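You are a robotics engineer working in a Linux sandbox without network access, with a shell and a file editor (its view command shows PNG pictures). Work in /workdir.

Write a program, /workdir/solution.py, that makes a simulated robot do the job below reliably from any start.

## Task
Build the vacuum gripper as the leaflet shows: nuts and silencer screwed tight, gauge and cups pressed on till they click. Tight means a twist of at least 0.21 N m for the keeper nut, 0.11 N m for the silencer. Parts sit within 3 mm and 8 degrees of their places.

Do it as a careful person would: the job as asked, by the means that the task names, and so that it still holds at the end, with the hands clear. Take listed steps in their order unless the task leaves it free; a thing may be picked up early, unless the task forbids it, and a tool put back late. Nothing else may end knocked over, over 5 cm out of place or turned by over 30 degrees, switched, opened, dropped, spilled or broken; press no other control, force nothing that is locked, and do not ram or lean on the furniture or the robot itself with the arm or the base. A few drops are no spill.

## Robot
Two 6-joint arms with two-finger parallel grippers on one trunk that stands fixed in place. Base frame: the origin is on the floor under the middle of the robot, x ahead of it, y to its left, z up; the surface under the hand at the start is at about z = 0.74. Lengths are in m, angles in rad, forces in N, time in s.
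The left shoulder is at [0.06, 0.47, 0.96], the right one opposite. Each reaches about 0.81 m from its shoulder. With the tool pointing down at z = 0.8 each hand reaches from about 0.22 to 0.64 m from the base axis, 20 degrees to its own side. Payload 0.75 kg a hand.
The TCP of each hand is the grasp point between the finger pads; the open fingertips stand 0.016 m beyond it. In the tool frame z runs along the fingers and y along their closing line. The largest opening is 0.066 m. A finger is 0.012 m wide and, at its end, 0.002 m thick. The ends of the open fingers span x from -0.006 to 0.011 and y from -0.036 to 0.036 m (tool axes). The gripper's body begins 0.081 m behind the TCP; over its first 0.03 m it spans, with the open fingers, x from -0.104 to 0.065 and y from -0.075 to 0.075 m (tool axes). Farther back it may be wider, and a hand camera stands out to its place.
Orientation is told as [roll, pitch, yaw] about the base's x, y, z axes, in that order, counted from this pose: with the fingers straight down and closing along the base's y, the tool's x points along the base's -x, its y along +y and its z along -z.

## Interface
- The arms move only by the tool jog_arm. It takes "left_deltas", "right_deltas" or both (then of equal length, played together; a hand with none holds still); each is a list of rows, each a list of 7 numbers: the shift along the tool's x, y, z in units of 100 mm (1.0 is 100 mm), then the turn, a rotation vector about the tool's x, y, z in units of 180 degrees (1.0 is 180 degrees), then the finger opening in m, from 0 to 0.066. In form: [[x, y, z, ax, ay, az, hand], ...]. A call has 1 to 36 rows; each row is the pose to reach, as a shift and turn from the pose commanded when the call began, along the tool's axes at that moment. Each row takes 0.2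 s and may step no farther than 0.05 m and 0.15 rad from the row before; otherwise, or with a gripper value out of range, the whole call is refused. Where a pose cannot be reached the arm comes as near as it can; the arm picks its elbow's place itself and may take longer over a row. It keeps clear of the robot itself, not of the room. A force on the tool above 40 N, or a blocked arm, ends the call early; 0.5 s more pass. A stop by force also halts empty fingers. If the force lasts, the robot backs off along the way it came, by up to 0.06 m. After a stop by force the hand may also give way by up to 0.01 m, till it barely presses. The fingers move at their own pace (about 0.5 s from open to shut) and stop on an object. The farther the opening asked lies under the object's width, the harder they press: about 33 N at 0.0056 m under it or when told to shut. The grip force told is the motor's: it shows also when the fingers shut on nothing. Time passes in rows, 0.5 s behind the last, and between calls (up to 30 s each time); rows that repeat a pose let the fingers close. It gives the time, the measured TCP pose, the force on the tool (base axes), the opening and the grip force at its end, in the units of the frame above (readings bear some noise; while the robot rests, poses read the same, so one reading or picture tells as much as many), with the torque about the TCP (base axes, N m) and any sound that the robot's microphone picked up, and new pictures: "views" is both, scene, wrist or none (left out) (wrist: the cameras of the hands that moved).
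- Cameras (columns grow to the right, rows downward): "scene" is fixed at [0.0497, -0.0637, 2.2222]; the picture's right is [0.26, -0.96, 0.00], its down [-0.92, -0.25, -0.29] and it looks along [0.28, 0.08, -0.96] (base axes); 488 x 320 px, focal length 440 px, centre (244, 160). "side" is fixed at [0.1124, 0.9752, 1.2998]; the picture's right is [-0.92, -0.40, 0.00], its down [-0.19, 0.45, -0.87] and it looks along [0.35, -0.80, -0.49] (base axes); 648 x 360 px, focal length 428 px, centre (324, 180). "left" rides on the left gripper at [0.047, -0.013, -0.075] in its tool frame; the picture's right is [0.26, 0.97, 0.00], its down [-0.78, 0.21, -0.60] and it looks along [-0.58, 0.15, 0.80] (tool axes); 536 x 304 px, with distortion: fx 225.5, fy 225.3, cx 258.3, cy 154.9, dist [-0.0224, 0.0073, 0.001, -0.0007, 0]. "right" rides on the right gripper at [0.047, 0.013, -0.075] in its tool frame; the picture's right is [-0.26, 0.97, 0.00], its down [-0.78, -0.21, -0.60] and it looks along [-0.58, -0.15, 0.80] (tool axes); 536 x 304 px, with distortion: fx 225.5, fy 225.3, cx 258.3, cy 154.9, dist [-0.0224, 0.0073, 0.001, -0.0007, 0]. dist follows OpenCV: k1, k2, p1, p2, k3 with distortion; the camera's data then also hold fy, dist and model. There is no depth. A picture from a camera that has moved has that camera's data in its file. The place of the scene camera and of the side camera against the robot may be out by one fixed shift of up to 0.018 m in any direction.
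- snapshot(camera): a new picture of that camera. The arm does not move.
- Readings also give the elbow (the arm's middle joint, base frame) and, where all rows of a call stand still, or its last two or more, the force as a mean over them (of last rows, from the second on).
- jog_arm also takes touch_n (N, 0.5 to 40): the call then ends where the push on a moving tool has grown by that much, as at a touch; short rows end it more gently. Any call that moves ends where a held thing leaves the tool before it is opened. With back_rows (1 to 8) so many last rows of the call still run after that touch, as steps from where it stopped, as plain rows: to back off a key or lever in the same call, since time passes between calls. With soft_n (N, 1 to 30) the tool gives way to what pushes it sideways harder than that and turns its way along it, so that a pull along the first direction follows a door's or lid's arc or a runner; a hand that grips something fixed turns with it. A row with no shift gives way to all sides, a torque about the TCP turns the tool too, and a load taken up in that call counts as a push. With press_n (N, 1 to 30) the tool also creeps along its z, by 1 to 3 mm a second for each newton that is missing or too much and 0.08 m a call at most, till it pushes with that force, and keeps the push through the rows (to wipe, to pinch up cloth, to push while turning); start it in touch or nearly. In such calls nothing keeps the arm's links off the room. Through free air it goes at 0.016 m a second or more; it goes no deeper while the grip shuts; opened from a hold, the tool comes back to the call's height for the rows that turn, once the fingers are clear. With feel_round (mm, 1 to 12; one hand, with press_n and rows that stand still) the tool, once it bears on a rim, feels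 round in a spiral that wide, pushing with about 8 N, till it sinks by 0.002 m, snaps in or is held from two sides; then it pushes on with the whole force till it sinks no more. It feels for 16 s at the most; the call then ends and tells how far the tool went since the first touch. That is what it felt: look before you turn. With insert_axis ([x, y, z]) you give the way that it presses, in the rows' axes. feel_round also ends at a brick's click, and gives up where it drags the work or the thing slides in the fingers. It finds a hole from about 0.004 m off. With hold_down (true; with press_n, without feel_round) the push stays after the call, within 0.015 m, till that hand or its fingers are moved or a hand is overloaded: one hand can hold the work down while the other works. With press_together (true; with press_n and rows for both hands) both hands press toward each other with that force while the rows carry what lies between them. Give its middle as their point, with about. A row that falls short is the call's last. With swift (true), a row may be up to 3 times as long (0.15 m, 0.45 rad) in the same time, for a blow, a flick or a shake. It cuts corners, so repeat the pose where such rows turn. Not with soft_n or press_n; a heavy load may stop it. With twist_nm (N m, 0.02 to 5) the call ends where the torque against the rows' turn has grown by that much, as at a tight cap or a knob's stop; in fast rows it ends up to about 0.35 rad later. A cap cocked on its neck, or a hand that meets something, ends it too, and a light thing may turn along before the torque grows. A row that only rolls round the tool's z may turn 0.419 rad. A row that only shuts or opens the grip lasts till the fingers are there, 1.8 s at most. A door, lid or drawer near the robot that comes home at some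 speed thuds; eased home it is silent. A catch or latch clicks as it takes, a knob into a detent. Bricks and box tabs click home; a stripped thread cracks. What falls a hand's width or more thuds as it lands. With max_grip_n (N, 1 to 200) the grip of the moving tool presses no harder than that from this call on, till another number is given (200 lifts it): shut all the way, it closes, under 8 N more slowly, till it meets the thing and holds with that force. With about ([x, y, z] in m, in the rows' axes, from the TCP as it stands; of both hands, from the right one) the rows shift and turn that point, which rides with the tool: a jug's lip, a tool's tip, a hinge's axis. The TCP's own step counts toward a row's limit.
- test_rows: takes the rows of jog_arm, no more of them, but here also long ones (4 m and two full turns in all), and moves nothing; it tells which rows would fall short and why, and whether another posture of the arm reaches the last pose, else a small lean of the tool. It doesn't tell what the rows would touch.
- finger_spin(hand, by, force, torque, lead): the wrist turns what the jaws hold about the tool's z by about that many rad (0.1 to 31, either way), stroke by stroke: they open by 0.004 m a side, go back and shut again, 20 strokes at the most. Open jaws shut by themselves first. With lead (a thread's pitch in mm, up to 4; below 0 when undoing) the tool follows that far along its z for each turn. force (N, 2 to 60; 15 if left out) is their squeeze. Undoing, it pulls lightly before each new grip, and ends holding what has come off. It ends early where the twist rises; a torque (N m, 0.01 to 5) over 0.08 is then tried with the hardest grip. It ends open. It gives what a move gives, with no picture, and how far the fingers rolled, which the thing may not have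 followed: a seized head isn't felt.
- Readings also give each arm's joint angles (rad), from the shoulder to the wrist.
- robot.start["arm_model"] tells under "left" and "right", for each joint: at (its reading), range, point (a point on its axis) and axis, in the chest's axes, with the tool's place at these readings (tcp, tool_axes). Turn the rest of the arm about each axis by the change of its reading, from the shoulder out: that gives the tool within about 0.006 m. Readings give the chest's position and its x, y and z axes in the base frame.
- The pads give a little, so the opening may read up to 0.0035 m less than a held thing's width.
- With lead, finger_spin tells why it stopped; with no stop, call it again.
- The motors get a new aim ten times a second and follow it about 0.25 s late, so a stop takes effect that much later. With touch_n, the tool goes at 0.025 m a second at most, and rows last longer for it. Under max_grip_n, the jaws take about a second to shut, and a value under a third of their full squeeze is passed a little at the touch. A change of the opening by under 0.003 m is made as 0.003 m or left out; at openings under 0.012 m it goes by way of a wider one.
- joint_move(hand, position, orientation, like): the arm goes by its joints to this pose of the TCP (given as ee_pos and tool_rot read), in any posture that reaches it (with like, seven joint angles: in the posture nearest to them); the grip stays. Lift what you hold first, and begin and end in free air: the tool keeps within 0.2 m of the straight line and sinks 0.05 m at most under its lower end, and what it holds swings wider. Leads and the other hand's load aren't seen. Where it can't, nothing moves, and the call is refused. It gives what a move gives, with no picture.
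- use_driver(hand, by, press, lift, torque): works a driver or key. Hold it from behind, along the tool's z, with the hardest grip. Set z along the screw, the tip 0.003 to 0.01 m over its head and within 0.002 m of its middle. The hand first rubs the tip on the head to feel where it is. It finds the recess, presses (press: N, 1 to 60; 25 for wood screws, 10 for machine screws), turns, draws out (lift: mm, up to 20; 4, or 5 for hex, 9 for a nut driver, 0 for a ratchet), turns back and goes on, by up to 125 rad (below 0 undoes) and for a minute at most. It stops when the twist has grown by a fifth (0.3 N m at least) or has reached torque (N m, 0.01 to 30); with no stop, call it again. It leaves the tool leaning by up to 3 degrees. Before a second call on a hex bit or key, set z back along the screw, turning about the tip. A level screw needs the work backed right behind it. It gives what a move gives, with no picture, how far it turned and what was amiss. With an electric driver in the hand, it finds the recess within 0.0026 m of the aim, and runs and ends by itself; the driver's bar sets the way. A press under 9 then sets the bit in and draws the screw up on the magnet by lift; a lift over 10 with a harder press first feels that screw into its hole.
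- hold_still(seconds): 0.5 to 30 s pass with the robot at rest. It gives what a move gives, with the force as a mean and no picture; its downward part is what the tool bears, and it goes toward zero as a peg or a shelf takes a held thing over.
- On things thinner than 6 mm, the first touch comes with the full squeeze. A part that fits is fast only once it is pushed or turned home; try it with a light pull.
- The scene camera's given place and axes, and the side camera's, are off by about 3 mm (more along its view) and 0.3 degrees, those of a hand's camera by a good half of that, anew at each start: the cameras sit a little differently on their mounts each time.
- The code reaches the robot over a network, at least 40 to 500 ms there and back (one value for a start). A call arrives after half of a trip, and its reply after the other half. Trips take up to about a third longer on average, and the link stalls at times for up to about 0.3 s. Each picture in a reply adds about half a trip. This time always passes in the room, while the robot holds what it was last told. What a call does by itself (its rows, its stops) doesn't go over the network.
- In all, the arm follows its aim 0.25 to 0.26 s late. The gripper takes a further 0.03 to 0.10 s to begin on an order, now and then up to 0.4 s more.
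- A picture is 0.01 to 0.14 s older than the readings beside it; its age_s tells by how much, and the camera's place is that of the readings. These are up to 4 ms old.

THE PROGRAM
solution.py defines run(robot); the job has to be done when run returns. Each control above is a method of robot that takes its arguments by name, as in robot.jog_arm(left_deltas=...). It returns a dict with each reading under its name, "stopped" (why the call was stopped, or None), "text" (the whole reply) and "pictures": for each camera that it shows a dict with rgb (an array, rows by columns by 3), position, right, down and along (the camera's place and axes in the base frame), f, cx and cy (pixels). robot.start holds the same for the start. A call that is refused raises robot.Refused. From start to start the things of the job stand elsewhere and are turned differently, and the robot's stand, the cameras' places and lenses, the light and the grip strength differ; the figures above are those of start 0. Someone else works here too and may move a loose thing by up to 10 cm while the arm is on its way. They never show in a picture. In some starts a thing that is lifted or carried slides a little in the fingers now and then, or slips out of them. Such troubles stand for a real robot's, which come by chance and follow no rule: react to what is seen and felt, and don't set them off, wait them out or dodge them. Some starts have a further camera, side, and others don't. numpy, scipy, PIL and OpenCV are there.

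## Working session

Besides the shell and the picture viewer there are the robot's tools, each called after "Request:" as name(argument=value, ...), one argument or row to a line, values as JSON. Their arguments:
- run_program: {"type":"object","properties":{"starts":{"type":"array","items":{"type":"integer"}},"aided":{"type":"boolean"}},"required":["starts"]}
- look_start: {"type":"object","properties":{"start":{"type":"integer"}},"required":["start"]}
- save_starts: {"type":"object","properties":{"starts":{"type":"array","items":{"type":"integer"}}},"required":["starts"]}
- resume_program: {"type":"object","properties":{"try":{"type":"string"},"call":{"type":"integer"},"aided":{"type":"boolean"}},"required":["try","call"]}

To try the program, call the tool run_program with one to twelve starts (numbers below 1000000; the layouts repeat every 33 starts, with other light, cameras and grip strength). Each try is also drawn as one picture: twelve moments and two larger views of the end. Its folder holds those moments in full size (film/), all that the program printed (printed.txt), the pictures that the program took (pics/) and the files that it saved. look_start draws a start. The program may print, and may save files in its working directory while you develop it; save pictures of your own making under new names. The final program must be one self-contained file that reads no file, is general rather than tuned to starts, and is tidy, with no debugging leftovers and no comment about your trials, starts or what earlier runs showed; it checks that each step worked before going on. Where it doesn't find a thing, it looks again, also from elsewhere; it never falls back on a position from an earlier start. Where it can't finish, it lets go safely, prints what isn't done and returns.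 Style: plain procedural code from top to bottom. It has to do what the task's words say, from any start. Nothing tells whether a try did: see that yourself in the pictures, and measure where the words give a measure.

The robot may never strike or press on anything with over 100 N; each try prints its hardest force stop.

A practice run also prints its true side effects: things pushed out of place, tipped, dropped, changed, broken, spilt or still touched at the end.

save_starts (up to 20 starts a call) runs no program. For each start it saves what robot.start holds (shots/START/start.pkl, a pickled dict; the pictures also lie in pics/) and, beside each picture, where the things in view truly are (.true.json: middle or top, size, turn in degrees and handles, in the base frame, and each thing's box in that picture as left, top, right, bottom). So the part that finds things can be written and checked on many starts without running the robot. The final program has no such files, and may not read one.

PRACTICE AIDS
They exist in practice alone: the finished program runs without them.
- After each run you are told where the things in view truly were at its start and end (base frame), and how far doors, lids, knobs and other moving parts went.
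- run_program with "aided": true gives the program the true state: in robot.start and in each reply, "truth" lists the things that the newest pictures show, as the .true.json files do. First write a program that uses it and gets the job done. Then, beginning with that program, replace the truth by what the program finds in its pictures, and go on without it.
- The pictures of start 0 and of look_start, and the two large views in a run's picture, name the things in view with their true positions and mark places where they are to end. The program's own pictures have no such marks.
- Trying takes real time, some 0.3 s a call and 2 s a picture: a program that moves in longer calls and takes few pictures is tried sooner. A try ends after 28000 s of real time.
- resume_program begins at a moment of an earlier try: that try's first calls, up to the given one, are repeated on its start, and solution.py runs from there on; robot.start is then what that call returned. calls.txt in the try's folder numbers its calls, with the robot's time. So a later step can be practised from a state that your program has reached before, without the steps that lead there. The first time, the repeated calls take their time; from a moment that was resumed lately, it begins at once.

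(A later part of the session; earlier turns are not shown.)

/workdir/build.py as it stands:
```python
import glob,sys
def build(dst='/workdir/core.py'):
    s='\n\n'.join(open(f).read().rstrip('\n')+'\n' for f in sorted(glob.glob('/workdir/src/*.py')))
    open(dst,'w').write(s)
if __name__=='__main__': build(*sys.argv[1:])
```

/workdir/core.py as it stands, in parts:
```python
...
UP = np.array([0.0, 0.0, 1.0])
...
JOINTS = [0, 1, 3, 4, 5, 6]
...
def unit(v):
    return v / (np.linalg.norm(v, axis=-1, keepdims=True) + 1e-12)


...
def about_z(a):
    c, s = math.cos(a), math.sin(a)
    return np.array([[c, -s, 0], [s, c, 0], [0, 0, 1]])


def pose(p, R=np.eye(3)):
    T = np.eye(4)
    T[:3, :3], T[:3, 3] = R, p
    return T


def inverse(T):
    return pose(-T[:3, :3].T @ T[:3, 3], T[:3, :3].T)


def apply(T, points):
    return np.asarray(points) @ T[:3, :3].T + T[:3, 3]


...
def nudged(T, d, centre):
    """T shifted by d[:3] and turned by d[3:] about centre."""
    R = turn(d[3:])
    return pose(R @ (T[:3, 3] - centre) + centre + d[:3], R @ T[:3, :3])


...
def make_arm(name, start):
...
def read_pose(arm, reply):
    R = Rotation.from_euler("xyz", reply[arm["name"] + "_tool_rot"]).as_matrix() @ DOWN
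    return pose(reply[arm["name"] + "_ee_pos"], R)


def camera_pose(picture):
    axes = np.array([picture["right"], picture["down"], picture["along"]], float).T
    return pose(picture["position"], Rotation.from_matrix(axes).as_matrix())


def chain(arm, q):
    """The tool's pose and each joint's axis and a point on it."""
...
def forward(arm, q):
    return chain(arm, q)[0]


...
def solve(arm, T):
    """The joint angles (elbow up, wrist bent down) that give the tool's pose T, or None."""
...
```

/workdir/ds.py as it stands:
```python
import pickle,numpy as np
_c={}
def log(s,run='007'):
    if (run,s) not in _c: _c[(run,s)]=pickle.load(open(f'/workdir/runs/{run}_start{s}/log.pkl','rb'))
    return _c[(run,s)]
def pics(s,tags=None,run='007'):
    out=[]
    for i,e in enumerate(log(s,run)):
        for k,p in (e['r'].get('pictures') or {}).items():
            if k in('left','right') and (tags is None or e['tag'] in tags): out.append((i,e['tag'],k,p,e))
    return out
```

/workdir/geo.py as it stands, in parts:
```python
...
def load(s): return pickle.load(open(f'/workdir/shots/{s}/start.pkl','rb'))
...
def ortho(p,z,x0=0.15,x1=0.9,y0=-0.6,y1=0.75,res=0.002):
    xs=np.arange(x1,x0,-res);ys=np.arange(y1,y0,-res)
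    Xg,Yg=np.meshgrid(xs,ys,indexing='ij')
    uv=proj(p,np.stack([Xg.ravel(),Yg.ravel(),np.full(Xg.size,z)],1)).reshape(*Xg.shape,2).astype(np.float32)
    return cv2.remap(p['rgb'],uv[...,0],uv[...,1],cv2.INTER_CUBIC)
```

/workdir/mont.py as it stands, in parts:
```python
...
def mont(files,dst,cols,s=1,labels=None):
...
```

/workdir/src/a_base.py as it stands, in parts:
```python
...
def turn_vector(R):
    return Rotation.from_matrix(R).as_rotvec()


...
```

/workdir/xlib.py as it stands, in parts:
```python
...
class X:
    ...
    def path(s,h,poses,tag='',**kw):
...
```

```bash
cd /workdir; cat > src/c_edges.py <<'E'
# ------------------------------------------------- fitting outlines to pictures

def make_view(picture):
    """A picture freed of distortion, with its pinhole matrix."""
    K = np.array([[picture["f"], 0, picture["cx"]], [0, picture.get("fy", picture["f"]), picture["cy"]], [0, 0, 1]])
    rgb = np.ascontiguousarray(picture["rgb"])
    if picture.get("dist") is not None:
        u, v = cv2.initUndistortRectifyMap(K, np.array(picture["dist"], float), None, K, rgb.shape[1::-1], cv2.CV_32F)
        rgb = cv2.remap(rgb, u, v, cv2.INTER_CUBIC, borderMode=cv2.BORDER_REPLICATE)
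    free = np.zeros(rgb.shape[:2], np.uint8)
    free[4:-4, 4:-4] = 1
    return {"rgb": rgb.astype(np.float32), "K": K, "free": free, "T": camera_pose(picture)}


def pixels(view, points):
    """Where points given in the camera's frame lie in its picture."""
    K = view["K"]
    return points[..., :2] / np.maximum(points[..., 2:], 0.004) * [K[0, 0], K[1, 1]] + K[:2, 2]


def sample(image, uv):
    uv = np.asarray(uv, np.float32)
    flat = uv.reshape(-1, uv.shape[-2], 2)
    values = cv2.remap(image, flat, None, cv2.INTER_LINEAR, borderMode=cv2.BORDER_REPLICATE)
    return values.reshape(uv.shape[:-1] + image.shape[2:])


def in_sight(view, points):
    h, w = view["free"].shape
    u, v = np.moveaxis(np.rint(pixels(view, points)), -1, 0)
    return (view["free"][v.clip(0, h - 1).astype(int), u.clip(0, w - 1).astype(int)] > 0) & (points[..., 2] > 0.03)


def mask_hull(view, points, margin):
    hull = cv2.convexHull(np.rint(pixels(view, points)).astype(np.int32))
    cv2.fillConvexPoly(view["free"], hull, 0)
    cv2.polylines(view["free"], [hull], True, 0, 2 * margin)


def behind(points, bodies):
    """Which of the points the bodies, (shape, pose) in the camera's frame, hide."""
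    hidden = np.zeros(len(points), bool)
    for shape, T in bodies:
        if len(shape["slices"]) == 0:
            continue
        eye = inverse(T)[:3, 3]
        local = apply(inverse(T), points)
        z, half_x, half_y = shape["slices"].T
        rise = (eye[2] - local[:, 2])[:, None]
        s = (z - local[:, 2:]) / np.where(abs(rise) < 1e-6, 1e-6, rise)
        x = abs(local[:, :1] + s * (eye[0] - local[:, :1]))
        y = abs(local[:, 1:2] + s * (eye[1] - local[:, 1:2]))
        inside = (x < half_x - 0.0004) & (y < half_y - 0.0004) if shape["square"] else np.hypot(x, y) < half_x - 0.0004
        hidden |= (inside & (s > 0) & (s < 1) & (abs(z - local[:, 2:]) > 0.0004)).any(1)
    return hidden


def shape_edges(shape, eye, step):
    """Rows of (point, direction, way out, contrast) along a shape's edges as seen from eye, in its own frame."""
    parts = [np.zeros((0, 10))]
    lines = list(shape["lines"])
    for z, r, contrast in shape["rings"]:
        a = np.linspace(0, 2 * math.pi, max(12, int(2 * math.pi * r / step)), endpoint=False)
        c, s, o = np.cos(a), np.sin(a), np.zeros(len(a))
        parts.append(np.column_stack([r * c, r * s, z + o, -s, c, o, c, s, o, contrast + o]))
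    for z0, r0, z1, r1, contrast in shape["walls"]:
        reach = (r0 + (r1 - r0) / (z1 - z0) * (eye[2] - z0)) / (math.hypot(eye[0], eye[1]) + 1e-9)
        for side in (-1, 1) if abs(reach) < 0.9 else ():
            out = about_z(math.atan2(eye[1], eye[0]) + side * math.acos(reach))[:, 0]
            lines.append((r0 * out + z0 * UP, r1 * out + z1 * UP, out, contrast))
    for a, b, out, contrast in lines:
        a, b = np.asarray(a, float), np.asarray(b, float)
        n = min(40, max(1, int(np.linalg.norm(b - a) / step)))
        points = a + np.outer((np.arange(n) + 0.5) / n, b - a)
        parts.append(np.column_stack([points, np.tile([*unit(b - a), *out, contrast], (n, 1))]))
    return np.vstack(parts)


def visible_edges(view, model, T, others=()):
    """The model's edge points in sight, with the edges' normals in the picture and their contrasts."""
    bodies = [(shape, T @ local) for shape, local in model]
    rows = []
    for shape, B in bodies:
        edges = shape_edges(shape, inverse(B)[:3, 3], 2.5 * max(B[2, 3], 0.07) / view["K"][0, 0])
        R = B[:3, :3]
        rows.append(np.column_stack([apply(B, edges[:, :3]), edges[:, 3:6] @ R.T, edges[:, 6:9] @ R.T, edges[:, 9]]))
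    rows = np.vstack(rows)
    rows = rows[in_sight(view, rows[:, :3])]
    rows = rows[~behind(rows[:, :3], bodies + list(others))]
    points = rows[:, :3]
    uv = pixels(view, points)
    normals = unit((pixels(view, points + 1e-4 * rows[:, 3:6]) - uv)[:, ::-1] * [1, -1])
    normals *= np.where(((pixels(view, points + 1e-4 * rows[:, 6:9]) - uv) * normals).sum(1) < 0, -1, 1)[:, None]
    return points, normals, rows[:, 9]


def edge_strength(slope, level, contrast):
    """From 0 to 1: how clearly a colour slope is an edge (contrast 1: brighter outside, -1: darker, 0: either)."""
    size = np.where(contrast == 0, np.sqrt((slope ** 2).mean(-1)), np.maximum(0, contrast * slope.mean(-1)))
    size = (size / (1.0 + 0.018 * level)) ** 2
    return size / (1 + size)


def edge_maps(view):
    """Edge strengths for 12 directions of the normal, first for either contrast and then for brighter outside."""
    if "maps" not in view:
        smooth = cv2.GaussianBlur(view["rgb"], (0, 0), 0.9)
        dx, dy = cv2.Sobel(smooth, -1, 1, 0, scale=0.125), cv2.Sobel(smooth, -1, 0, 1, scale=0.125)
        floor = (1.5 + 0.027 * smooth.mean(2)) ** 2 + (dx * dx + dy * dy).mean(2)
        xx, xy, yy = (dx * dx).mean(2) / floor, (dx * dy).mean(2) / floor, (dy * dy).mean(2) / floor
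        either, signed = [], []
        for k in range(12):
            c, s = math.cos(k * math.pi / 6), math.sin(k * math.pi / 6)
            either.append((c * c * xx + 2 * c * s * xy + s * s * yy) ** 2 * view["free"] if k < 6 else either[k - 6])
            signed.append(either[k] * (c * dx.mean(2) + s * dy.mean(2) > 0))
        view["maps"] = {0: np.array(either + signed, np.float32)}
    return view["maps"]


def blurred_maps(view, blur):
    maps = edge_maps(view)
    if blur not in maps:
        kernel = np.ones((blur + 1 | 1, blur + 1 | 1), np.uint8)
        maps[blur] = np.array([cv2.GaussianBlur(cv2.dilate(m, kernel), (0, 0), blur / 2) for m in maps[0]])
    return maps[blur]


def pixel_jacobian(view, points, centre, spread):
    """How each point moves in the picture with each column of spread, a shift and a turn about centre."""
    motion = spread[None, :3] + np.cross(spread[3:].T[None], (points - centre)[:, None]).transpose(0, 2, 1)
    scale = np.array([view["K"][0, 0], view["K"][1, 1]])[None, :, None] / points[:, 2, None, None]
    return scale * (motion[:, :2] - (points[:, :2] / points[:, 2:])[:, :, None] * motion[:, 2:])


def rough_fits(view, model, T, spread, others, count):
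    """Up to count likely offsets of the model from T, in units of spread's columns, by drawing ever closer lots."""
    points, normals, contrast = visible_edges(view, model, T, others)
    if len(points) < 8:
        return []
    rng = np.random.default_rng(1)
    pick = rng.permutation(len(points))[:160]
    points, normals, contrast = points[pick], normals[pick], contrast[pick]
    way = np.rint(np.arctan2(normals[:, 1], normals[:, 0]) * 6 / math.pi + 6 * (contrast < 0)).astype(int) % 12
    layer = way + 12 * (contrast != 0)
    J = pixel_jacobian(view, points, T[:3, 3], spread)
    across = np.einsum("ni,nik->nk", normals, J)
    stiffness = across.T @ across / len(points)
    h, w = view["free"].shape
    lots = rng.normal(size=(2500, spread.shape[1])) * 1.3
    for blur in (4, 2, 0):
        twists = lots @ spread.T
        turned = np.einsum("mij,nj->mni", Rotation.from_rotvec(twists[:, 3:]).as_matrix(), points - T[:3, 3])
        uv = np.rint(pixels(view, turned + T[:3, 3] + twists[:, None, :3]))
        seen = blurred_maps(view, blur)[layer, uv[..., 1].clip(0, h - 1).astype(int), uv[..., 0].clip(0, w - 1).astype(int)]
        order = np.argsort(0.004 * (lots ** 2).sum(1) - seen.mean(1))
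        best = []
        for lot in lots[order[:400]]:
            if len(best) < (12 if blur else count) and all((lot - b) @ stiffness @ (lot - b) > 3 + blur for b in best):
                best.append(lot)
        root = np.linalg.cholesky(np.linalg.inv(stiffness * len(lot) / (0.8 * blur + 0.1) ** 2 + 2 * np.eye(len(lot))))
        lots = np.repeat(best, 150, 0) + rng.normal(size=(150 * len(best), len(lot))) @ root.T
    return best


def nearest_edges(view, uv, normals, contrast, reach):
    """For each point the distance along its normal to the likeliest edge, and that edge's strength."""
    steps = np.arange(-reach - 2, reach + 2.01, 0.5)
    line = uv[:, None] + steps[None, :, None] * normals[:, None]
    along = (normals[:, ::-1] * [1, -1])[:, None]
    profile = sum(sample(view["rgb"], line + k * along) for k in (-1.0, 0.0, 1.0)) / 3
    slope = (2 * (profile[:, 3:-1] - profile[:, 1:-3]) + profile[:, 4:] - profile[:, :-4]) / 4
    steps = steps[2:-2]
    size = np.where(contrast[:, None] == 0, np.sqrt((slope ** 2).mean(2)), contrast[:, None] * slope.mean(2))
    strength = edge_strength(slope, profile[:, 2:-2].mean(2), contrast[:, None])
    peak = np.zeros(size.shape, bool)
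    peak[:, 1:-1] = (size[:, 1:-1] >= size[:, :-2]) & (size[:, 1:-1] > size[:, 2:])
    k = np.argmax(peak * strength * np.exp(-0.5 * (steps / (0.7 * reach)) ** 2), 1).clip(1, len(steps) - 2)
    i = np.arange(len(uv))
    a, b, c = size[i, k - 1], size[i, k], size[i, k + 1]
    return steps[k] + 0.25 * ((a - c) / np.minimum(a - 2 * b + c, -1e-6)).clip(-1, 1), strength[i, k] * peak[i, k]


def fine_fit(view, model, T, spread, others, lot):
    """The model's pose that best joins the picture's edges with the expectation T, with measures of the fit."""
    for reach, slack in ((4, 2.0), (3, 1.2), (2, 0.7), (2, 0.5), (2, 0.5)):
        B = nudged(T, spread @ lot, T[:3, 3])
        points, normals, contrast = visible_edges(view, model, B, others)
        if len(points) < 8:
            return None
        offset, strength = nearest_edges(view, pixels(view, points), normals, contrast, reach)
        full = np.einsum("ni,nik->nk", normals, pixel_jacobian(view, points, B[:3, 3], np.eye(6)))
        J, step = full @ spread, np.zeros(len(lot))
        for _ in range(3):
            miss = offset - J @ step
            weight = strength ** 2 / (1 + (miss / (1.5 * slack)) ** 2) ** 2 / (2 * slack) ** 2
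            H = (J.T * weight) @ J + np.eye(len(lot))
            step = np.linalg.solve(H, J.T @ (weight * offset) - lot)
        lot = lot + step
    met = strength * np.exp(-0.5 * (miss / 0.7) ** 2)
    return {"T": nudged(T, spread @ lot, T[:3, 3]), "match": met.mean(), "count": met.sum(), "surprise": lot @ lot,
            "information": (full.T * weight) @ full, "covariance": spread @ np.linalg.solve(H, spread.T)}


def fit(view, model, T, spread, others=(), tries=3):
    """The best fit of the model near its expected pose T in the camera's frame, or None."""
    lots = [np.zeros(spread.shape[1])] + (rough_fits(view, model, T, spread, others, tries) if tries else [])
    fits = [f for f in (fine_fit(view, model, T, spread, others, lot) for lot in lots) if f]
    return max(fits, key=lambda f: f["count"] * f["match"] ** 0.5 - 0.3 * f["surprise"], default=None)
E
cat > src/b_shapes.py <<'E'
# ------------------------------------------------- shapes of the parts, in mm

def turned_shape(profile, rings=(), walls=()):
    """A round body from its (height, radius) profile, with the circles and stretches of wall that show as edges."""
    z, r = np.array(profile, float).reshape(-1, 2).T / 1000
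    heights = np.unique(np.concatenate([z, np.arange(z[0], z[-1], 0.001)])) if len(z) else z
    radii = np.maximum(np.interp(heights - 1e-7, z, r), np.interp(heights + 1e-7, z, r)) if len(z) else r
    return {"square": False, "slices": np.column_stack([heights, radii, radii]), "lines": [],
            "rings": [(h / 1000, radius / 1000, contrast) for h, radius, contrast in rings],
            "walls": [(*np.divide(wall[:4], 1000), wall[4]) for wall in walls]}


def box_shape(half_x, half_y, low, high, contrast=None):
    """A box whose top outline shows as edges, unless contrast is None."""
    x, y, z = half_x / 1000, half_y / 1000, high / 1000
    heights = np.linspace(low, high, 6) / 1000
    lines = [((s * x, -y, z), (s * x, y, z), (s, 0, 0), contrast) for s in (-1, 1)]
    lines += [((-x, s * y, z), (x, s * y, z), (0, s, 0), contrast) for s in (-1, 1)]
    return {"square": True, "slices": np.array([(h, x, y) for h in heights]), "rings": [], "walls": [],
            "lines": [] if contrast is None else lines}


def at_mm(x, y, z=0.0):
    return pose(np.array([x, y, z]) / 1000)


BLADE = np.array([(8, 0, 18), (-3, 0, 18), (8, 3, 18), (-3, 3, 18), (23, 2, -40), (24, 20, -40),
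                  (-18, 0, -40), (-25, 0, -75), (24, 2, -66), (24, 30, -60), (-25, 30, -75)]) / 1000
KNUCKLE = np.array([(x, y, z) for y in (4, 42) for x, z in ((25, -47), (31, -52), (34, -60), (31, -70), (0, -75), (10, -50))]) / 1000
E
python build.py; cat > vis.py <<'E'
from core import *
import core
def draw(view,items,scale=2,others=(),crop=None,gamma=0.7,mask=True):
    im=(255*(view['rgb'].clip(0,255)/255)**gamma).astype(np.uint8)[...,::-1]
    im=cv2.resize(im,None,fx=scale,fy=scale,interpolation=cv2.INTER_CUBIC)
    if mask:
        c,_=cv2.findContours(cv2.resize(view['free'],None,fx=scale,fy=scale,interpolation=cv2.INTER_NEAREST),cv2.RETR_LIST,cv2.CHAIN_APPROX_SIMPLE)
        cv2.drawContours(im,c,-1,(200,0,200),1)
    for model,T,col in items:
        P,n,c=visible_edges(view,model,T,others)
        for u,v in (pixels(view,P)+0.5)*scale-0.5:
            cv2.circle(im,(int(round(u*16)),int(round(v*16))),int(16*(0.6 if scale<3 else 1)),col,-1,cv2.LINE_AA,4)
    if crop is not None:
        u,v,h=crop;pad=int(h*scale)+2;im=cv2.copyMakeBorder(im,pad,pad,pad,pad,0);u=int(np.clip(u,0,535)*scale)+pad;v=int(np.clip(v,0,303)*scale)+pad;h=int(h*scale);im=im[v-h:v+h,u-h:u+h]
    return im
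E
cat > cal1.py <<'E'
from core import *
import ds,vis,mont,pickle,time,sys
D0=dict(hx=60,hy=145,port=8,sr=4,sh=20,tr=3.2,th=22,ro=13,ri=10,rh=4,ry=-118,ny=118,nr=5,nh=13,px=40,py=70,sx=40,bx=79,by=165,bz=-42)
def plate_model(d=D0):
    port=turned_shape([],[(0,d['port'],1)])
    stud=turned_shape([(0,d['sr']),(d['sh'],d['sr']),(d['sh'],d['tr']),(d['th'],d['tr'])],[(0,d['sr'],-1)],[(0,d['sr'],d['sh'],d['sr'],-1)])
    stud['rings'].append((d['th']/1000,d['tr']/1000,0))
    ring=turned_shape([(0,d['ro']),(d['rh'],d['ro'])],[(d['rh'],d['ro'],-1),(d['rh'],d['ri'],1)])
    nip=turned_shape([(0,d['nr']),(d['nh'],d['nr'])],[(d['nh'],d['nr'],-1)])
    return [(box_shape(d['hx'],d['hy'],-30,0,0),np.eye(4))]+[(port,at_mm(x*d['px'],y*d['py'])) for x in(-1,1) for y in(-1,1)]+[(stud,at_mm(x*d['sx'],0)) for x in(-1,1)]+[(ring,at_mm(0,d['ry'])),(nip,at_mm(0,d['ny']))]
def hand_view(arm,r):
    v=make_view(r['pictures'][arm['name']]);op=r[arm['name']+'_opening']
    for side in(-1,1):
        for P in(BLADE,KNUCKLE): mask_hull(v,apply(inverse(arm['mount']),(P+[0,op/2,0])*[1,side,1]),5)
    return v
def spread_about(centre,pivot,st,sr):
    S=np.zeros((6,6));S[:3,:3]=np.eye(3)*st;S[3:,3:]=np.eye(3)*sr
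    S[:3,3:]=np.cross(np.eye(3)*sr,centre-pivot).T
    return S
if __name__=='__main__':
    out=[];ims=[];labs=[]
    for s in (0,4,12):
        L=ds.log(s);A={h:make_arm(h,L[0]['r']) for h in('left','right')};c=[e['plate'] for e in L if 'plate' in e][0]
        for i,t,k,p,e in ds.pics(s,['plate']):
            t0=time.time();v=hand_view(A[k],e['r']);T=inverse(v['T'])@pose(c)
            S=spread_about(T[:3,3],inverse(A[k]['mount'])[:3,3],0.008,0.04)
            f=fit(v,plate_model(),T,S,tries=6)
            if f is None: continue
            out.append(dict(s=s,i=i,k=k,f=f));ims.append(vis.draw(v,[(plate_model(),f['T'],(0,255,0))],1));labs.append('%d %d %s %.2f %d'%(s,i,k,f['match'],f['count']))
            print(labs[-1],round(f['surprise'],1),round(time.time()-t0,1),end=' | ')
    pickle.dump(out,open('/tmp/fits.pkl','wb'))
    mont.mont(ims[::7],'v/a.png',3,1,labs[::7])
E
python cal1.py
```

```text
0 12 left 0.55 87 5.9 0.5 | 0 13 left 0.66 164 4.9 0.6 | 0 16 left 0.69 194 4.0 0.5 | 0 19 left 0.68 115 4.4 0.5 | 0 22 left 0.64 147 5.9 0.5 | 0 25 left 0.79 54 7.4 0.5 | 0 28 left 0.71 103 5.5 0.6 | 0 31 left 0.97 21 2.3 0.4 | 0 32 left 0.65 187 4.1 0.5 | 0 35 left 0.61 86 6.2 0.5 | 0 38 left 0.72 106 2.7 0.5 | 0 41 left 0.67 129 7.1 0.6 | 0 44 left 0.72 133 5.4 0.5 | 0 45 left 0.64 110 6.4 0.5 | 0 59 right 0.64 90 3.2 0.5 | 0 60 right 0.62 191 3.7 0.6 | 0 61 right 0.59 88 3.6 0.5 | 0 62 right 0.53 137 3.4 0.4 | 0 63 right 0.69 127 4.3 0.5 | 0 64 right 0.73 122 3.2 0.5 | 0 65 right 0.57 153 2.5 0.6 | 0 66 right 0.53 73 2.2 0.5 | 0 67 right 0.65 173 3.0 0.5 | 0 68 right 0.64 165 3.7 0.5 | 0 69 right 0.66 96 1.9 0.4 | 0 70 right 0.65 143 3.1 0.5 | 0 72 right 0.60 137 3.3 0.5 | 0 73 right 0.62 162 4.0 0.5 | 4 11 left 0.18 27 4.6 0.5 | 4 13 left 0.53 115 30.3 0.5 | 4 14 left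 0.33 105 16.2 0.5 | 4 15 left 0.22 40 17.8 0.6 | 4 18 left 0.15 28 7.8 0.5 | 4 21 left 0.37 98 25.3 0.5 | 4 24 left 0.25 33 5.7 0.5 | 4 25 left 0.22 28 13.0 0.5 | 4 28 left 0.50 119 22.7 0.5 | 4 31 left 0.20 41 5.6 0.5 | 4 32 left 0.27 71 15.7 0.6 | 4 35 left 0.33 111 19.4 0.5 | 4 38 left 0.31 51 24.7 0.5 | 4 39 left 0.28 66 21.7 0.5 | 4 51 right 0.62 104 29.6 0.5 | 4 52 right 0.26 45 3.7 0.5 | 4 54 right 0.27 41 12.1 0.4 | 4 55 right 0.15 41 0.3 0.5 | 4 58 right 0.27 95 16.1 0.6 | 4 61 right 0.18 38 0.9 0.5 | 4 62 right 0.24 72 20.5 0.6 | 4 63 right 0.28 48 8.6 0.5 | 4 64 right 0.36 96 14.8 0.6 | 4 67 right 0.31 58 15.7 0.5 | 4 68 right 0.27 43 0.9 0.5 | 4 71 right 0.21 53 4.3 0.5 | 4 74 right 0.19 45 24.4 0.3 | 4 77 right 0.48 48 10.0 0.4 | 12 12 left 0.67 101 9.3 0.4 | 12 15 left 0.65 144 7.5 0.5 | 12 18 left 0.64 119 7.7 0.3 | 12 19 left 0.58 142 6.0 0.5 | 12 22 left 0.67 86 8.6 0.5 | 12 25 left 0.68 71 5.6 0.4 | 12 28 left 0.68 144 10.3 0.5 | 12 31 left 0.65 124 6.8 0.6 | 12 32 left 0.64 155 7.7 0.5 | 12 35 left 0.67 158 8.7 0.4 | 12 36 left 0.76 36 4.5 0.4 | 12 39 left 0.61 177 5.8 0.6 | 12 42 left 0.64 85 9.5 0.5 | 12 45 left 0.73 36 4.6 0.5 | 12 62 right 0.67 180 9.5 0.6 | 12 65 right 0.65 163 11.0 0.6 | 12 68 right 0.72 117 7.0 0.5 | 12 71 right 0.55 76 4.0 0.5 | 12 74 right 0.60 185 8.6 0.6 | 12 77 right 0.95 31 10.9 0.4 | 12 80 right 0.64 101 8.8 0.5 | 12 83 right 0.65 97 16.6 0.6 | 12 87 right 0.65 158 12.6 0.5 | 12 90 right 0.61 79 5.8 0.5 | 12 93 right 0.62 78 4.7 0.5 | 12 96 right 0.85 21 7.7 0.4 | 12 99 right 0.60 152 10.4 0.6 | 
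```

View /workdir/v/a.png

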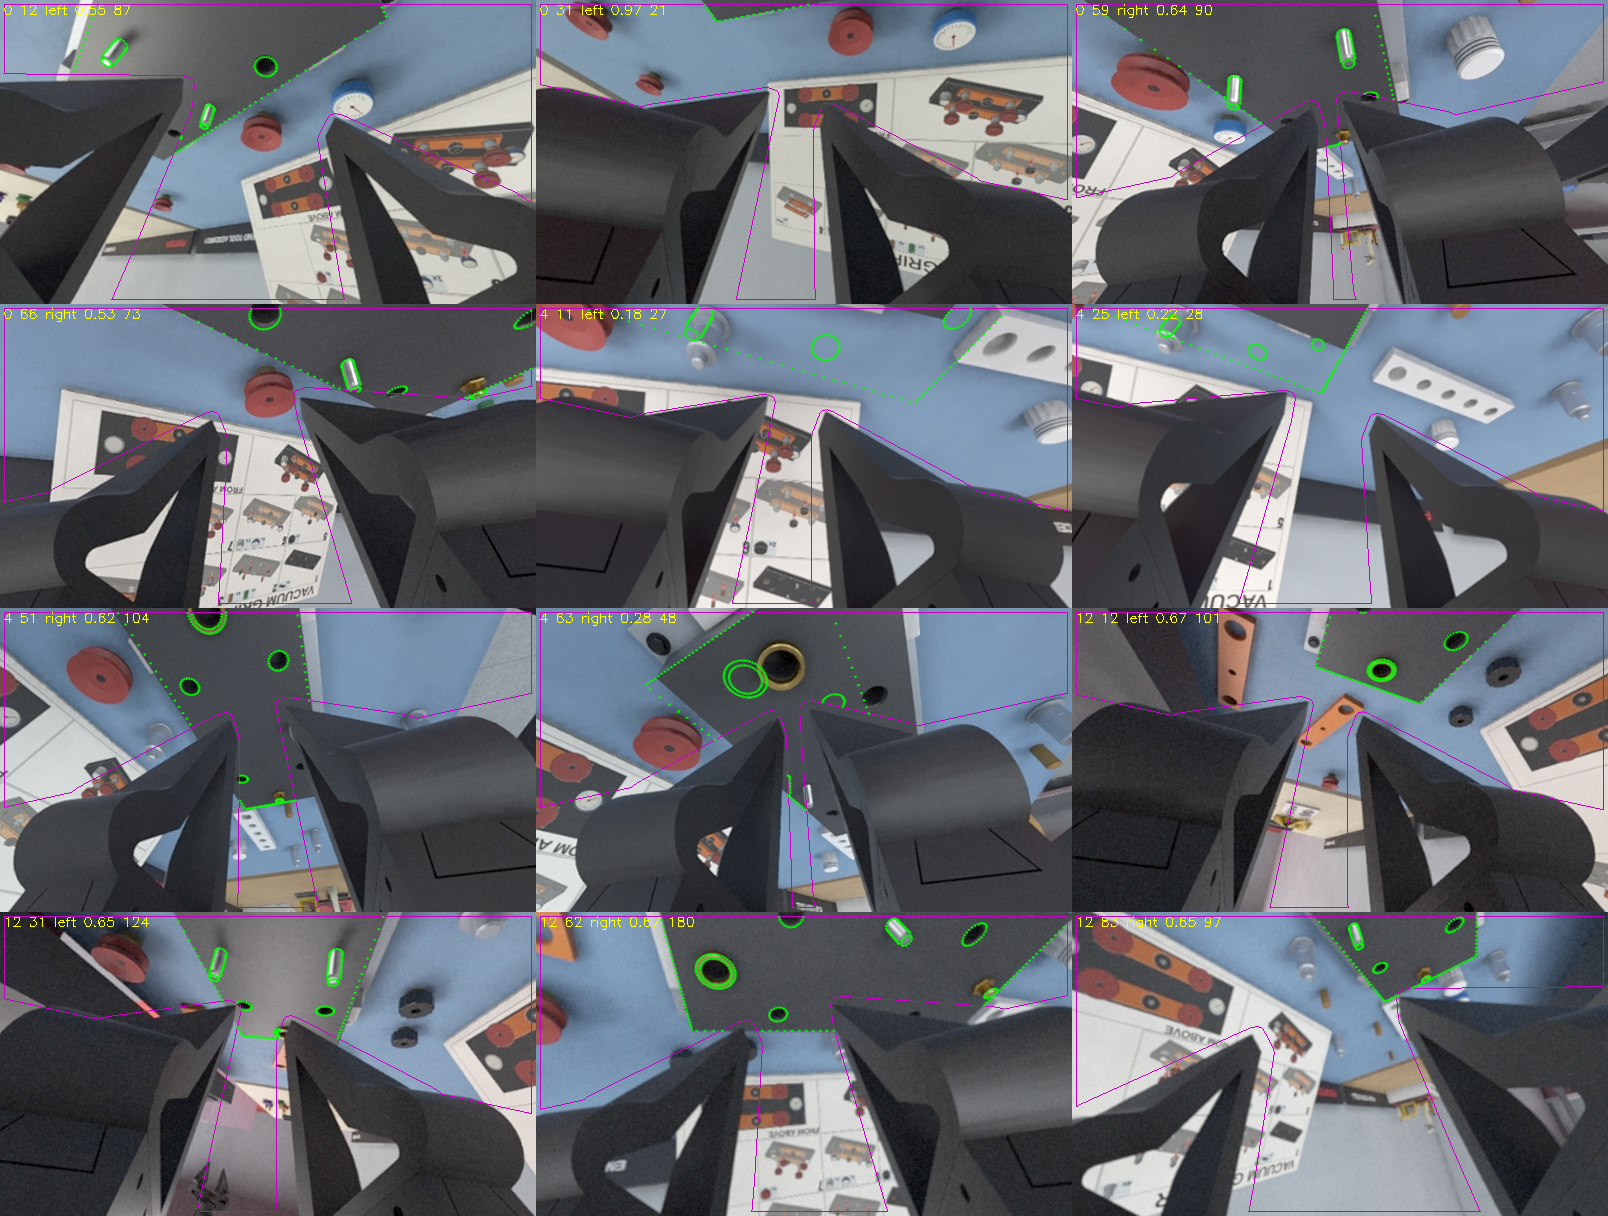

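```bash
cd /workdir; cat > /tmp/f.py <<'E'
import sys;sys.path.insert(0,'/workdir')
from cal1 import *
np.set_printoptions(precision=4,suppress=True,linewidth=150)
F=pickle.load(open('/tmp/fits.pkl','rb'))
for s in (0,4,12):
    L=ds.log(s);print(s,[e['plate'] for e in L if 'plate' in e][0])
    for k in('left','right'):
        for o in sorted([o for o in F if o['s']==s and o['k']==k],key=lambda o:-o['f']['match']*o['f']['count'])[:2]:
            W=camera_pose(L[o['i']]['r']['pictures'][k])@o['f']['T'];print('  ',k,o['i'],round(o['f']['match'],2),W[:3,3],np.degrees(turn_vector(W[:3,:3])))
import geo
p=[e for e in ds.log(4) if e['tag']=='scene'][0]['r']['pictures']['scene']
cv2.imwrite('v/a.png',geo.ortho(p,0.788,0.2,0.8,-0.5,0.6,0.001)[...,::-1])
E
python /tmp/f.py
```

```text
0 [0.493 0.098 0.788]
   left 16 0.69 [0.4848 0.1013 0.784 ] [ 2.5848 -1.5139 -1.9348]
   left 32 0.65 [0.4917 0.1048 0.7896] [ 2.3971 -2.6101 -1.055 ]
   right 60 0.62 [0.4832 0.1058 0.7974] [ 2.8509  0.7478 -0.3093]
   right 67 0.65 [0.4813 0.1031 0.7911] [2.3561 1.4786 0.1133]
4 [0.527 0.012 0.788]
   left 13 0.53 [0.4924 0.0009 0.7968] [-1.6807  2.5163  4.1498]
   left 28 0.5 [ 0.494  -0.0003  0.8082] [-0.7269  2.8913  1.8849]
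   right 51 0.62 [0.4862 0.0085 0.7895] [ 2.1719  0.96   -1.7361]
   right 64 0.36 [0.4936 0.009  0.7913] [1.3723 1.3635 1.2693]
12 [0.401 0.002 0.788]
   left 39 0.61 [0.3864 0.0037 0.7837] [ 1.6069 -1.7451 -2.8407]
   left 35 0.67 [ 0.3902 -0.0025  0.7817] [ 0.851  -2.5475 -2.4146]
   right 62 0.67 [ 0.3861 -0.0031  0.7815] [-3.3951 -2.5893  3.9356]
   right 74 0.6 [ 0.394  -0.0011  0.7925] [-2.6408 -3.7754  2.6147]
```

View /workdir/v/a.png

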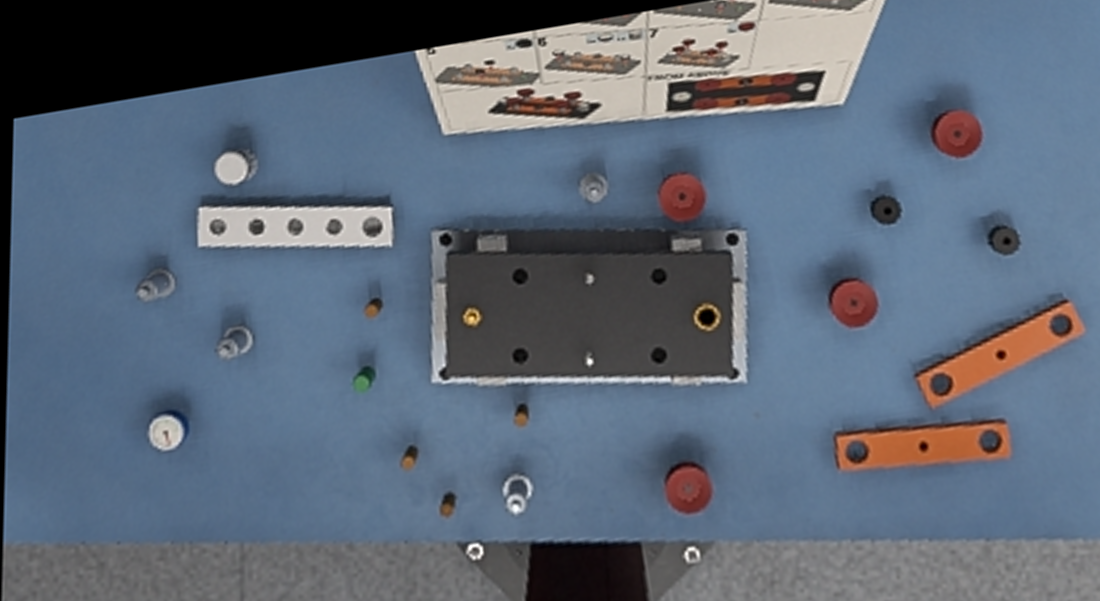

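```bash
cd /workdir; cat > bundle.py <<'E'
from core import *
def all_edges(view,model,T,steps=None):
    rows=[];out=[]
    for j,(shape,local) in enumerate(model):
        B=T@local;eye=inverse(B)[:3,3]
        prims=[('rings',r) for r in shape['rings']]+[('walls',w) for w in shape['walls']]+[('lines',l) for l in shape['lines']]
        for m,(kind,pr) in enumerate(prims):
            sh=dict(rings=[],walls=[],lines=[]);sh[kind]=[pr]
            size=2*math.pi*pr[1] if kind=='rings' else math.hypot(pr[2]-pr[0],pr[3]-pr[1]) if kind=='walls' else np.linalg.norm(np.subtract(pr[1],pr[0]))
            n=steps[len(out)] if steps else max(1,int(size/(2.5*max(B[2,3],0.07)/view['K'][0,0])))
            out.append(n);e=shape_edges(sh,eye,size/(n+0.5));R=B[:3,:3]
            rows.append(np.column_stack([apply(B,e[:,:3]),e[:,3:6]@R.T,e[:,6:9]@R.T,e[:,9],np.full(len(e),j*100+m)]))
    return np.vstack(rows),out
def adjust(views,maker,d,free,iters=4,sd=1.0,report=True):
    """views: dicts with view,T(prior),S,lot,others"""
    d=dict(d);d0=dict(d)
    for it in range(iters):
        reach,slack=[(3,1.2),(2,0.8),(2,0.5)][min(it,2)]
        H=np.eye(len(free))/sd**2;g=-np.array([d[k]-d0[k] for k in free])/sd**2;stats={}
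        M=maker(d);Md=[maker({**d,k:d[k]+0.02}) for k in free]
        for o in views:
            v=o['view'];f=fine_fit(v,M,o['T'],o['S'],o.get('others',()),o['lot'])
            if f is None: continue
            o['f']=f;B=f['T'];tw=np.r_[B[:3,3]-o['T'][:3,3],turn_vector(B[:3,:3]@o['T'][:3,:3].T)];o['lot']=np.linalg.lstsq(o['S'],tw,rcond=None)[0]
            rows,steps=all_edges(v,M,B);ok=in_sight(v,rows[:,:3])&~behind(rows[:,:3],[(s,B@l) for s,l in M]+list(o.get('others',())))
            r=rows[ok];P=r[:,:3];uv=pixels(v,P)
            n=unit((pixels(v,P+1e-4*r[:,3:6])-uv)[:,::-1]*[1,-1]);n*=np.where(((pixels(v,P+1e-4*r[:,6:9])-uv)*n).sum(1)<0,-1,1)[:,None]
            off,st=nearest_edges(v,uv,n,r[:,9],reach)
            Jp=np.einsum('ni,nik->nk',n,pixel_jacobian(v,P,B[:3,3],o['S']))
            cols=[]
            for m in Md:
                r2=all_edges(v,m,B,steps)[0]
                cols.append(((pixels(v,r2[ok,:3])-uv)*n).sum(1)/0.02 if len(r2)==len(rows) else np.zeros(len(uv)))
            Jd=np.array(cols).T
            w=st**2/(1+(off/(1.5*slack))**2)**2/(2*slack)**2
            A=(Jp.T*w)@Jp+np.eye(Jp.shape[1]);C=(Jd.T*w)@Jp;ga=Jp.T@(w*off)-o['lot']
            H+=(Jd.T*w)@Jd-C@np.linalg.solve(A,C.T);g+=Jd.T@(w*off)-C@np.linalg.solve(A,ga)
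            for i,a,b in zip(r[:,10],off,st): stats.setdefault(int(i),[]).append((a,b))
        step=np.linalg.solve(H,g)
        for k,s in zip(free,step): d[k]+=s
    sg=np.sqrt(np.diag(np.linalg.inv(H)))
    if report:
        print(' '.join('%s=%.2f(%.2f)'%(k,d[k],s) for k,s in zip(free,sg)))
        print(' | '.join('%d: n%d m%.2f o%.2f'%(i,len(x),np.mean([b*np.exp(-a*a) for a,b in x]),np.median([a for a,b in x if b>0.5] or [9])) for i,x in sorted(stats.items())))
    return d
E
cat > cal2.py <<'E'
from cal1 import *
from bundle import *
C={0:(0.486,0.102),4:(0.488,0.005),12:(0.389,0.0)}
V=[]
for s in (0,4,12):
    L=ds.log(s);A={h:make_arm(h,L[0]['r']) for h in('left','right')}
    for i,t,k,p,e in ds.pics(s):
        if t=='start': continue
        v=hand_view(A[k],e['r']);T=inverse(v['T'])@pose([*C[s],0.788])
        S=spread_about(T[:3,3],inverse(A[k]['mount'])[:3,3],0.007,0.045)
        f=fit(v,plate_model(),T,S,tries=6);v.pop('maps',None)
        if f is None or f['match']<0.48 or f['count']<45: continue
        B=f['T'];V.append(dict(s=s,i=i,k=k,view=v,T=B,S=S,lot=np.zeros(6)))
print(len(V))
d=adjust(V,plate_model,D0,[k for k in D0 if k not in('py','bx','by','bz')],6,2.0)
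pickle.dump([dict(s=o['s'],i=o['i'],k=o['k'],f=o['f']) for o in V],open('/tmp/fits.pkl','wb'))
print(np.round([o['f']['match'] for o in V],2))
E
time python cal2.py
```

```text
86
hx=61.78(0.05) hy=144.84(0.08) port=7.87(0.02) sr=4.01(0.02) sh=20.00(2.00) tr=2.99(0.03) th=20.90(0.06) ro=12.53(0.03) ri=9.65(0.04) rh=5.44(0.07) ry=-118.10(0.06) ny=117.97(0.11) nr=4.88(0.06) nh=12.47(0.12) px=39.94(0.04) sx=40.01(0.04)
0: n1092 m0.78 o0.05 | 1: n2004 m0.93 o-0.02 | 2: n1383 m0.89 o-0.02 | 3: n1081 m0.87 o0.01 | 100: n861 m0.80 o-0.01 | 200: n837 m0.77 o-0.06 | 300: n1179 m0.72 o-0.15 | 400: n1007 m0.73 o-0.14 | 500: n339 m0.74 o-0.23 | 501: n481 m0.84 o0.02 | 502: n750 m0.72 o0.03 | 600: n476 m0.73 o-0.19 | 601: n672 m0.78 o-0.03 | 602: n972 m0.73 o0.02 | 700: n1500 m0.89 o0.05 | 701: n1149 m0.60 o-0.33 | 800: n493 m0.68 o-0.04
[0.72 0.68 0.87 0.79 0.89 0.81 0.82 0.78 0.89 0.89 0.77 0.85 0.87 0.86
 0.85 0.85 0.8  0.8  0.76 0.73 0.74 0.84 0.72 0.68 0.77 0.75 0.71 0.76
 0.73 0.73 0.59 0.82 0.67 0.74 0.85 0.81 0.84 0.84 0.83 0.9  0.82 0.85
 0.81 0.9  0.71 0.73 0.8  0.86 0.74 0.77 0.74 0.72 0.78 0.83 0.79 0.8
 0.85 0.74 0.62 0.86 0.7  0.7  0.91 0.86 0.87 0.73 0.73 0.93 0.86 0.9
 0.88 0.87 0.85 0.91 0.75 0.75 0.8  0.83 0.81 0.72 0.79 0.81 0.79 0.83
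 0.83 0.76]
real	1m22.438s
user	1m16.134s
sys	0m3.277s
```

```bash
cd /workdir; cat > cal3.py <<'E'
from core import *
import ds,pickle
from scipy.optimize import least_squares
np.set_printoptions(precision=2,suppress=True,linewidth=170)
F=pickle.load(open('/tmp/fits.pkl','rb'))
def gravity(arm,q):
    T,axes,pts=chain(arm,q)
    masses=[(1,0.8,0.5*(pts[1]+pts[2])+0.2*(pts[2]-pts[1])),(2,0.75,pts[2]+0.55*(pts[3]-pts[2])),(5,0.9,apply(T,[-0.008,0,-0.105]))]
    tau=np.zeros(6)
    for j,m,c in masses:
        tau[:j+1]+=(np.cross(c-pts[:j+1],[0,0,-9.81*m])*axes[:j+1]).sum(1)
    return tau
def data(s):
    L=ds.log(s);A={h:make_arm(h,L[0]['r']) for h in('left','right')};D=[]
    for o in F:
        if o['s']!=s: continue
        e=L[o['i']];k=o['k'];q=np.array(e['r'][k+'_joint angles'])[JOINTS]
        Sg=np.linalg.inv(o['f']['information']+np.eye(6)*1e-3)
        D.append(dict(k=k,i=o['i'],tag=e['tag'],q=q,M=o['f']['T'],Sg=Sg,tau=gravity(A[k],q),way=np.sign(e['cmd'][k]-e['q0'][k]),lag=q-e['cmd'][k],R=read_pose(A[k],e['r'])))
    return A,D
def run(s,terms,show=False):
    A,D=data(s)
    n=sum(len(t[1]) for t in terms)
    def cam(d,th):
        a=A[d['k']];th=th[6:][(d['k']=='right')*n:][:n];dq=np.zeros(6);tool=np.zeros(6);j=0;base=np.zeros(6)
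        for name,sig in terms:
            p=th[j:j+len(sig)]*sig;j+=len(sig)
            if name=='off': dq+=p
            if name=='flex': dq+=p*d['tau']
            if name=='play': dq+=p*np.tanh(d['tau']/0.02)
            if name=='way': dq+=p*d['way']
            if name=='gain': dq+=p*(d['q']-[0,0,1.5,0,1.3,0])
            if name=='mount': tool+=p
            if name=='base': base+=p
        T=d['R']@inverse(forward(a,d['q']))
        T=nudged(T@forward(a,d['q']+dq),base,a['shoulder'])
        return T@nudged(a['mount'],tool,a['mount'][:3,3])
    P0=camera_pose(ds.log(s)[D[8]['i']]['r']['pictures'][D[8]['k']])@D[8]['M'];P0=pose([P0[0,3],P0[1,3],0.788])
    def errs(th):
        P=nudged(P0,th[:6]*[0.02,0.02,0.004,1e-4,1e-4,1e-3],P0[:3,3]);E=[]
        for d in D:
            Q=inverse(cam(d,th))@P;E.append(np.r_[d['M'][:3,3]-Q[:3,3],turn_vector(d['M'][:3,:3]@Q[:3,:3].T)])
        return np.array(E),P
    W=[]
    for d in D:
        S=np.zeros((6,6));S[:3,:3]=np.eye(3)*0.0005;S[3:,3:]=np.eye(3)*0.002;S[:3,3:]=np.cross(np.eye(3)*0.002,d['M'][:3,3]).T
        W.append(np.linalg.inv(np.linalg.cholesky(d['Sg']+S@S.T)))
    res=lambda th:np.r_[np.einsum('nij,nj->ni',np.array(W),errs(th)[0]).ravel(),th]
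    r=least_squares(res,np.zeros(6+2*n),loss='soft_l1',f_scale=2,max_nfev=12,diff_step=None)
    chi=r.fun[:6*len(D)].reshape(-1,6)
    print(s,[t[0] for t in terms],'rms %.2f med %.2f'%(np.sqrt((chi**2).mean()),np.median(np.sqrt((chi**2).mean(1)))),errs(r.x)[1][:3,3]*1000)
    if show:
        sd=np.sqrt(np.diag(np.linalg.inv(r.jac.T@r.jac)))
        for h in(0,1):
            j=6+h*n
            for name,sig in terms:
                print('   ',h,name,r.x[j:j+len(sig)]*sig*1000,'+-',(sd[j:j+len(sig)]*sig*1000).round(1));j+=len(sig)
    return r,D,errs,cam,A
off=('off',np.full(6,0.05));mount=('mount',np.array([.002]*3+[.004]*3));bigm=('mount',np.array([.006]*3+[.05]*3))
flex=('flex',np.array([0,.01,.02,.1,.1,.3]));play=('play',np.array([0,0,0,.02,.02,.02]));way=('way',np.full(6,.01));gain=('gain',np.full(6,.02));base=('base',np.array([.003]*3+[.01]*3))
if __name__=='__main__':
  for s in (0,4,12):
    run(s,[off,mount]);run(s,[off,bigm]);run(s,[off,mount,flex]);run(s,[off,bigm,flex,play,way,gain],True)
E
time python cal3.py
```

```text
0 ['off', 'mount'] rms 0.65 med 0.47 [487.18  93.75 786.24]
0 ['off', 'mount'] rms 0.65 med 0.46 [487.2   93.69 786.32]
0 ['off', 'mount', 'flex'] rms 0.65 med 0.47 [487.06  93.86 786.41]
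0 ['off', 'mount', 'flex', 'play', 'way', 'gain'] rms 0.62 med 0.38 [485.18  96.18 786.88]
    0 off [-14.88   4.09  17.45  63.23 -19.98  -7.27] +- [ 3.4 14.  16.5  1.3  3.8 34.2]
    0 mount [-1.07  0.87  2.37 -5.32  1.03  5.39] +- [ 0.8  1.6  1.7  1.4  3.7 34.2]
    0 flex [ 0.   -2.72 -2.72 -3.95  2.77 -9.5 ] +- [  0.    2.3   4.   19.1  17.8 297.5]
    0 play [ 0.    0.    0.   -1.39  0.06 -2.11] +- [ 0.   0.   0.   2.2  1.9 18.1]
    0 way [ 0.06 -0.5   0.21 -0.16 -0.16  1.41] +- [0.6 0.7 0.8 1.  1.2 1.3]
    0 gain [ 4.38 11.93 -8.53 -5.11 -1.01  0.62] +- [ 3.7 13.3  4.5 13.   9.2  1.6]
    1 off [  9.5   10.14 -18.82 -53.55  20.5    8.12] +- [ 4.  15.8 20.   1.6  4.  34.1]
    1 mount [ 0.13  0.88 -2.77  1.28  3.52  5.37] +- [ 0.9  1.6  1.4  1.7  5.1 34.1]
    1 flex [ -0.     0.54   2.37  -4.38 -10.11 -18.05] +- [  0.    2.4   4.8  16.7  16.8 294.1]
    1 play [-0.   -0.    0.    0.79  0.56 -4.01] +- [ 0.   0.   0.   1.8  3.7 14.9]
    1 way [-0.13 -0.03  0.26 -0.21  0.05  0.4 ] +- [0.5 0.3 0.5 0.9 0.9 0.8]
    1 gain [-2.67 -0.96  3.24  1.2   0.09 -1.49] +- [ 3.4 10.9  5.6  8.2  8.   2.5]
4 ['off', 'mount'] rms 0.48 med 0.44 [479.63   0.22 785.04]
4 ['off', 'mount'] rms 0.46 med 0.42 [479.59  -0.   785.68]
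4 ['off', 'mount', 'flex'] rms 0.45 med 0.42 [479.78   0.19 784.64]
4 ['off', 'mount', 'flex', 'play', 'way', 'gain'] rms 0.42 med 0.36 [478.92   0.21 786.95]
    0 off [ 22.4    0.73   6.51 -51.58  15.11 -26.78] +- [ 4.1 11.8 13.8  2.3  4.2 35.5]
    0 mount [-1.75  1.85 -1.39 -4.03  1.34 22.1 ] +- [ 0.7  1.7  1.2  2.2  2.8 35.5]
    0 flex [ 0.   -0.25 -0.01  4.55 -4.28  0.46] +- [  0.    1.9   3.3  12.2  12.6 299.1]
    0 play [ 0.    0.    0.   -1.36  1.86  0.1 ] +- [ 0.   0.   0.   1.9  1.8 19.3]
    0 way [-0.17  0.49 -0.37 -0.12 -0.81  0.15] +- [0.6 1.4 0.5 1.1 1.  1. ]
    0 gain [-2.67  0.05 -1.6  -0.61  1.77 -2.98] +- [ 5.3 11.   4.8  7.9  5.5  2.2]
    1 off [  9.55   3.01  -3.38 -21.03  21.63 -10.35] +- [ 3.5 13.5 22.4  2.1  7.3 34.1]
    1 mount [ 1.73 -1.41 -2.29  0.81  1.11 -4.24] +- [ 0.8  1.7  1.7  1.9  4.2 34.1]
    1 flex [-0.   -0.32  0.95 -1.1  -2.21 -2.17] +- [  0.    2.4   6.   24.6  16.8 294.5]
    1 play [ 0.    0.   -0.   -0.12  1.49 -0.48] +- [ 0.   0.   0.   3.4  4.9 15.5]
    1 way [ 0.18  0.02 -0.42 -0.18 -0.08  0.82] +- [0.6 0.4 0.6 2.9 1.  1.7]
    1 gain [-0.39 -0.39 -0.65  0.17 -0.99 -1.05] +- [ 4.2 12.2  7.2 16.7 10.1  2.9]
12 ['off', 'mount'] rms 0.72 med 0.61 [386.49   1.27 788.58]
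12 ['off', 'mount'] rms 0.72 med 0.61 [386.38   1.36 788.61]
12 ['off', 'mount', 'flex'] rms 0.66 med 0.59 [386.07  -0.07 789.62]
12 ['off', 'mount', 'flex', 'play', 'way', 'gain'] rms 1.22 med 0.90 [385.17   0.72 787.77]
    0 off [-10.87  -4.44  -1.52  22.08  15.3   16.59] +- [ 4.2 13.4 16.4  1.9  4.5 34.7]
    0 mount [ -0.28  -0.01  -0.81   7.04  -3.95 -16.3 ] +- [ 0.7  1.7  1.2  2.1  3.3 34.7]
    0 flex [ 0.   -0.83  0.85 -5.63  6.85 -0.07] +- [  0.    2.2   4.   22.9  16.4 296.3]
    0 play [-0.   -0.    0.   -0.53 -0.42 -0.01] +- [ 0.   0.   0.   2.2  1.9 17.1]
    0 way [ 0.19 -0.03 -0.56 -0.41 -0.68 -0.14] +- [1.  0.6 0.7 1.5 1.9 1.4]
    0 gain [-0.85 -0.02 -2.84  0.33  0.24 -0.26] +- [ 3.7 13.1  4.6 13.2  8.1  2. ]
    1 off [-16.66  -8.03   2.04  71.65  -7.35   4.75] +- [ 5.1 16.9 25.8  2.3  6.2 34. ]
    1 mount [  1.22  -0.05  -0.15  -7.69 -14.44   5.86] +- [ 0.8  1.7  2.   2.4  4.4 34.1]
    1 flex [ 0.   -0.38  1.2   6.75 -7.17 -0.18] +- [  0.    2.9   6.6  27.9  21.8 299.2]
    1 play [-0.   -0.   -0.   -0.02 -0.08 -0.04] +- [ 0.   0.   0.   3.1  2.3 19.4]
    1 way [-0.02 -0.08 -0.02 -0.11  0.43 -0.34] +- [1.2 0.8 1.1 1.1 1.8 1. ]
    1 gain [-2.69  0.98 -1.18 -0.25  0.3  -1.03] +- [ 4.  15.2  6.1 14.7 10.2  2.1]
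real	0m54.978s
user	0m59.565s
sys	0m0.218s
```

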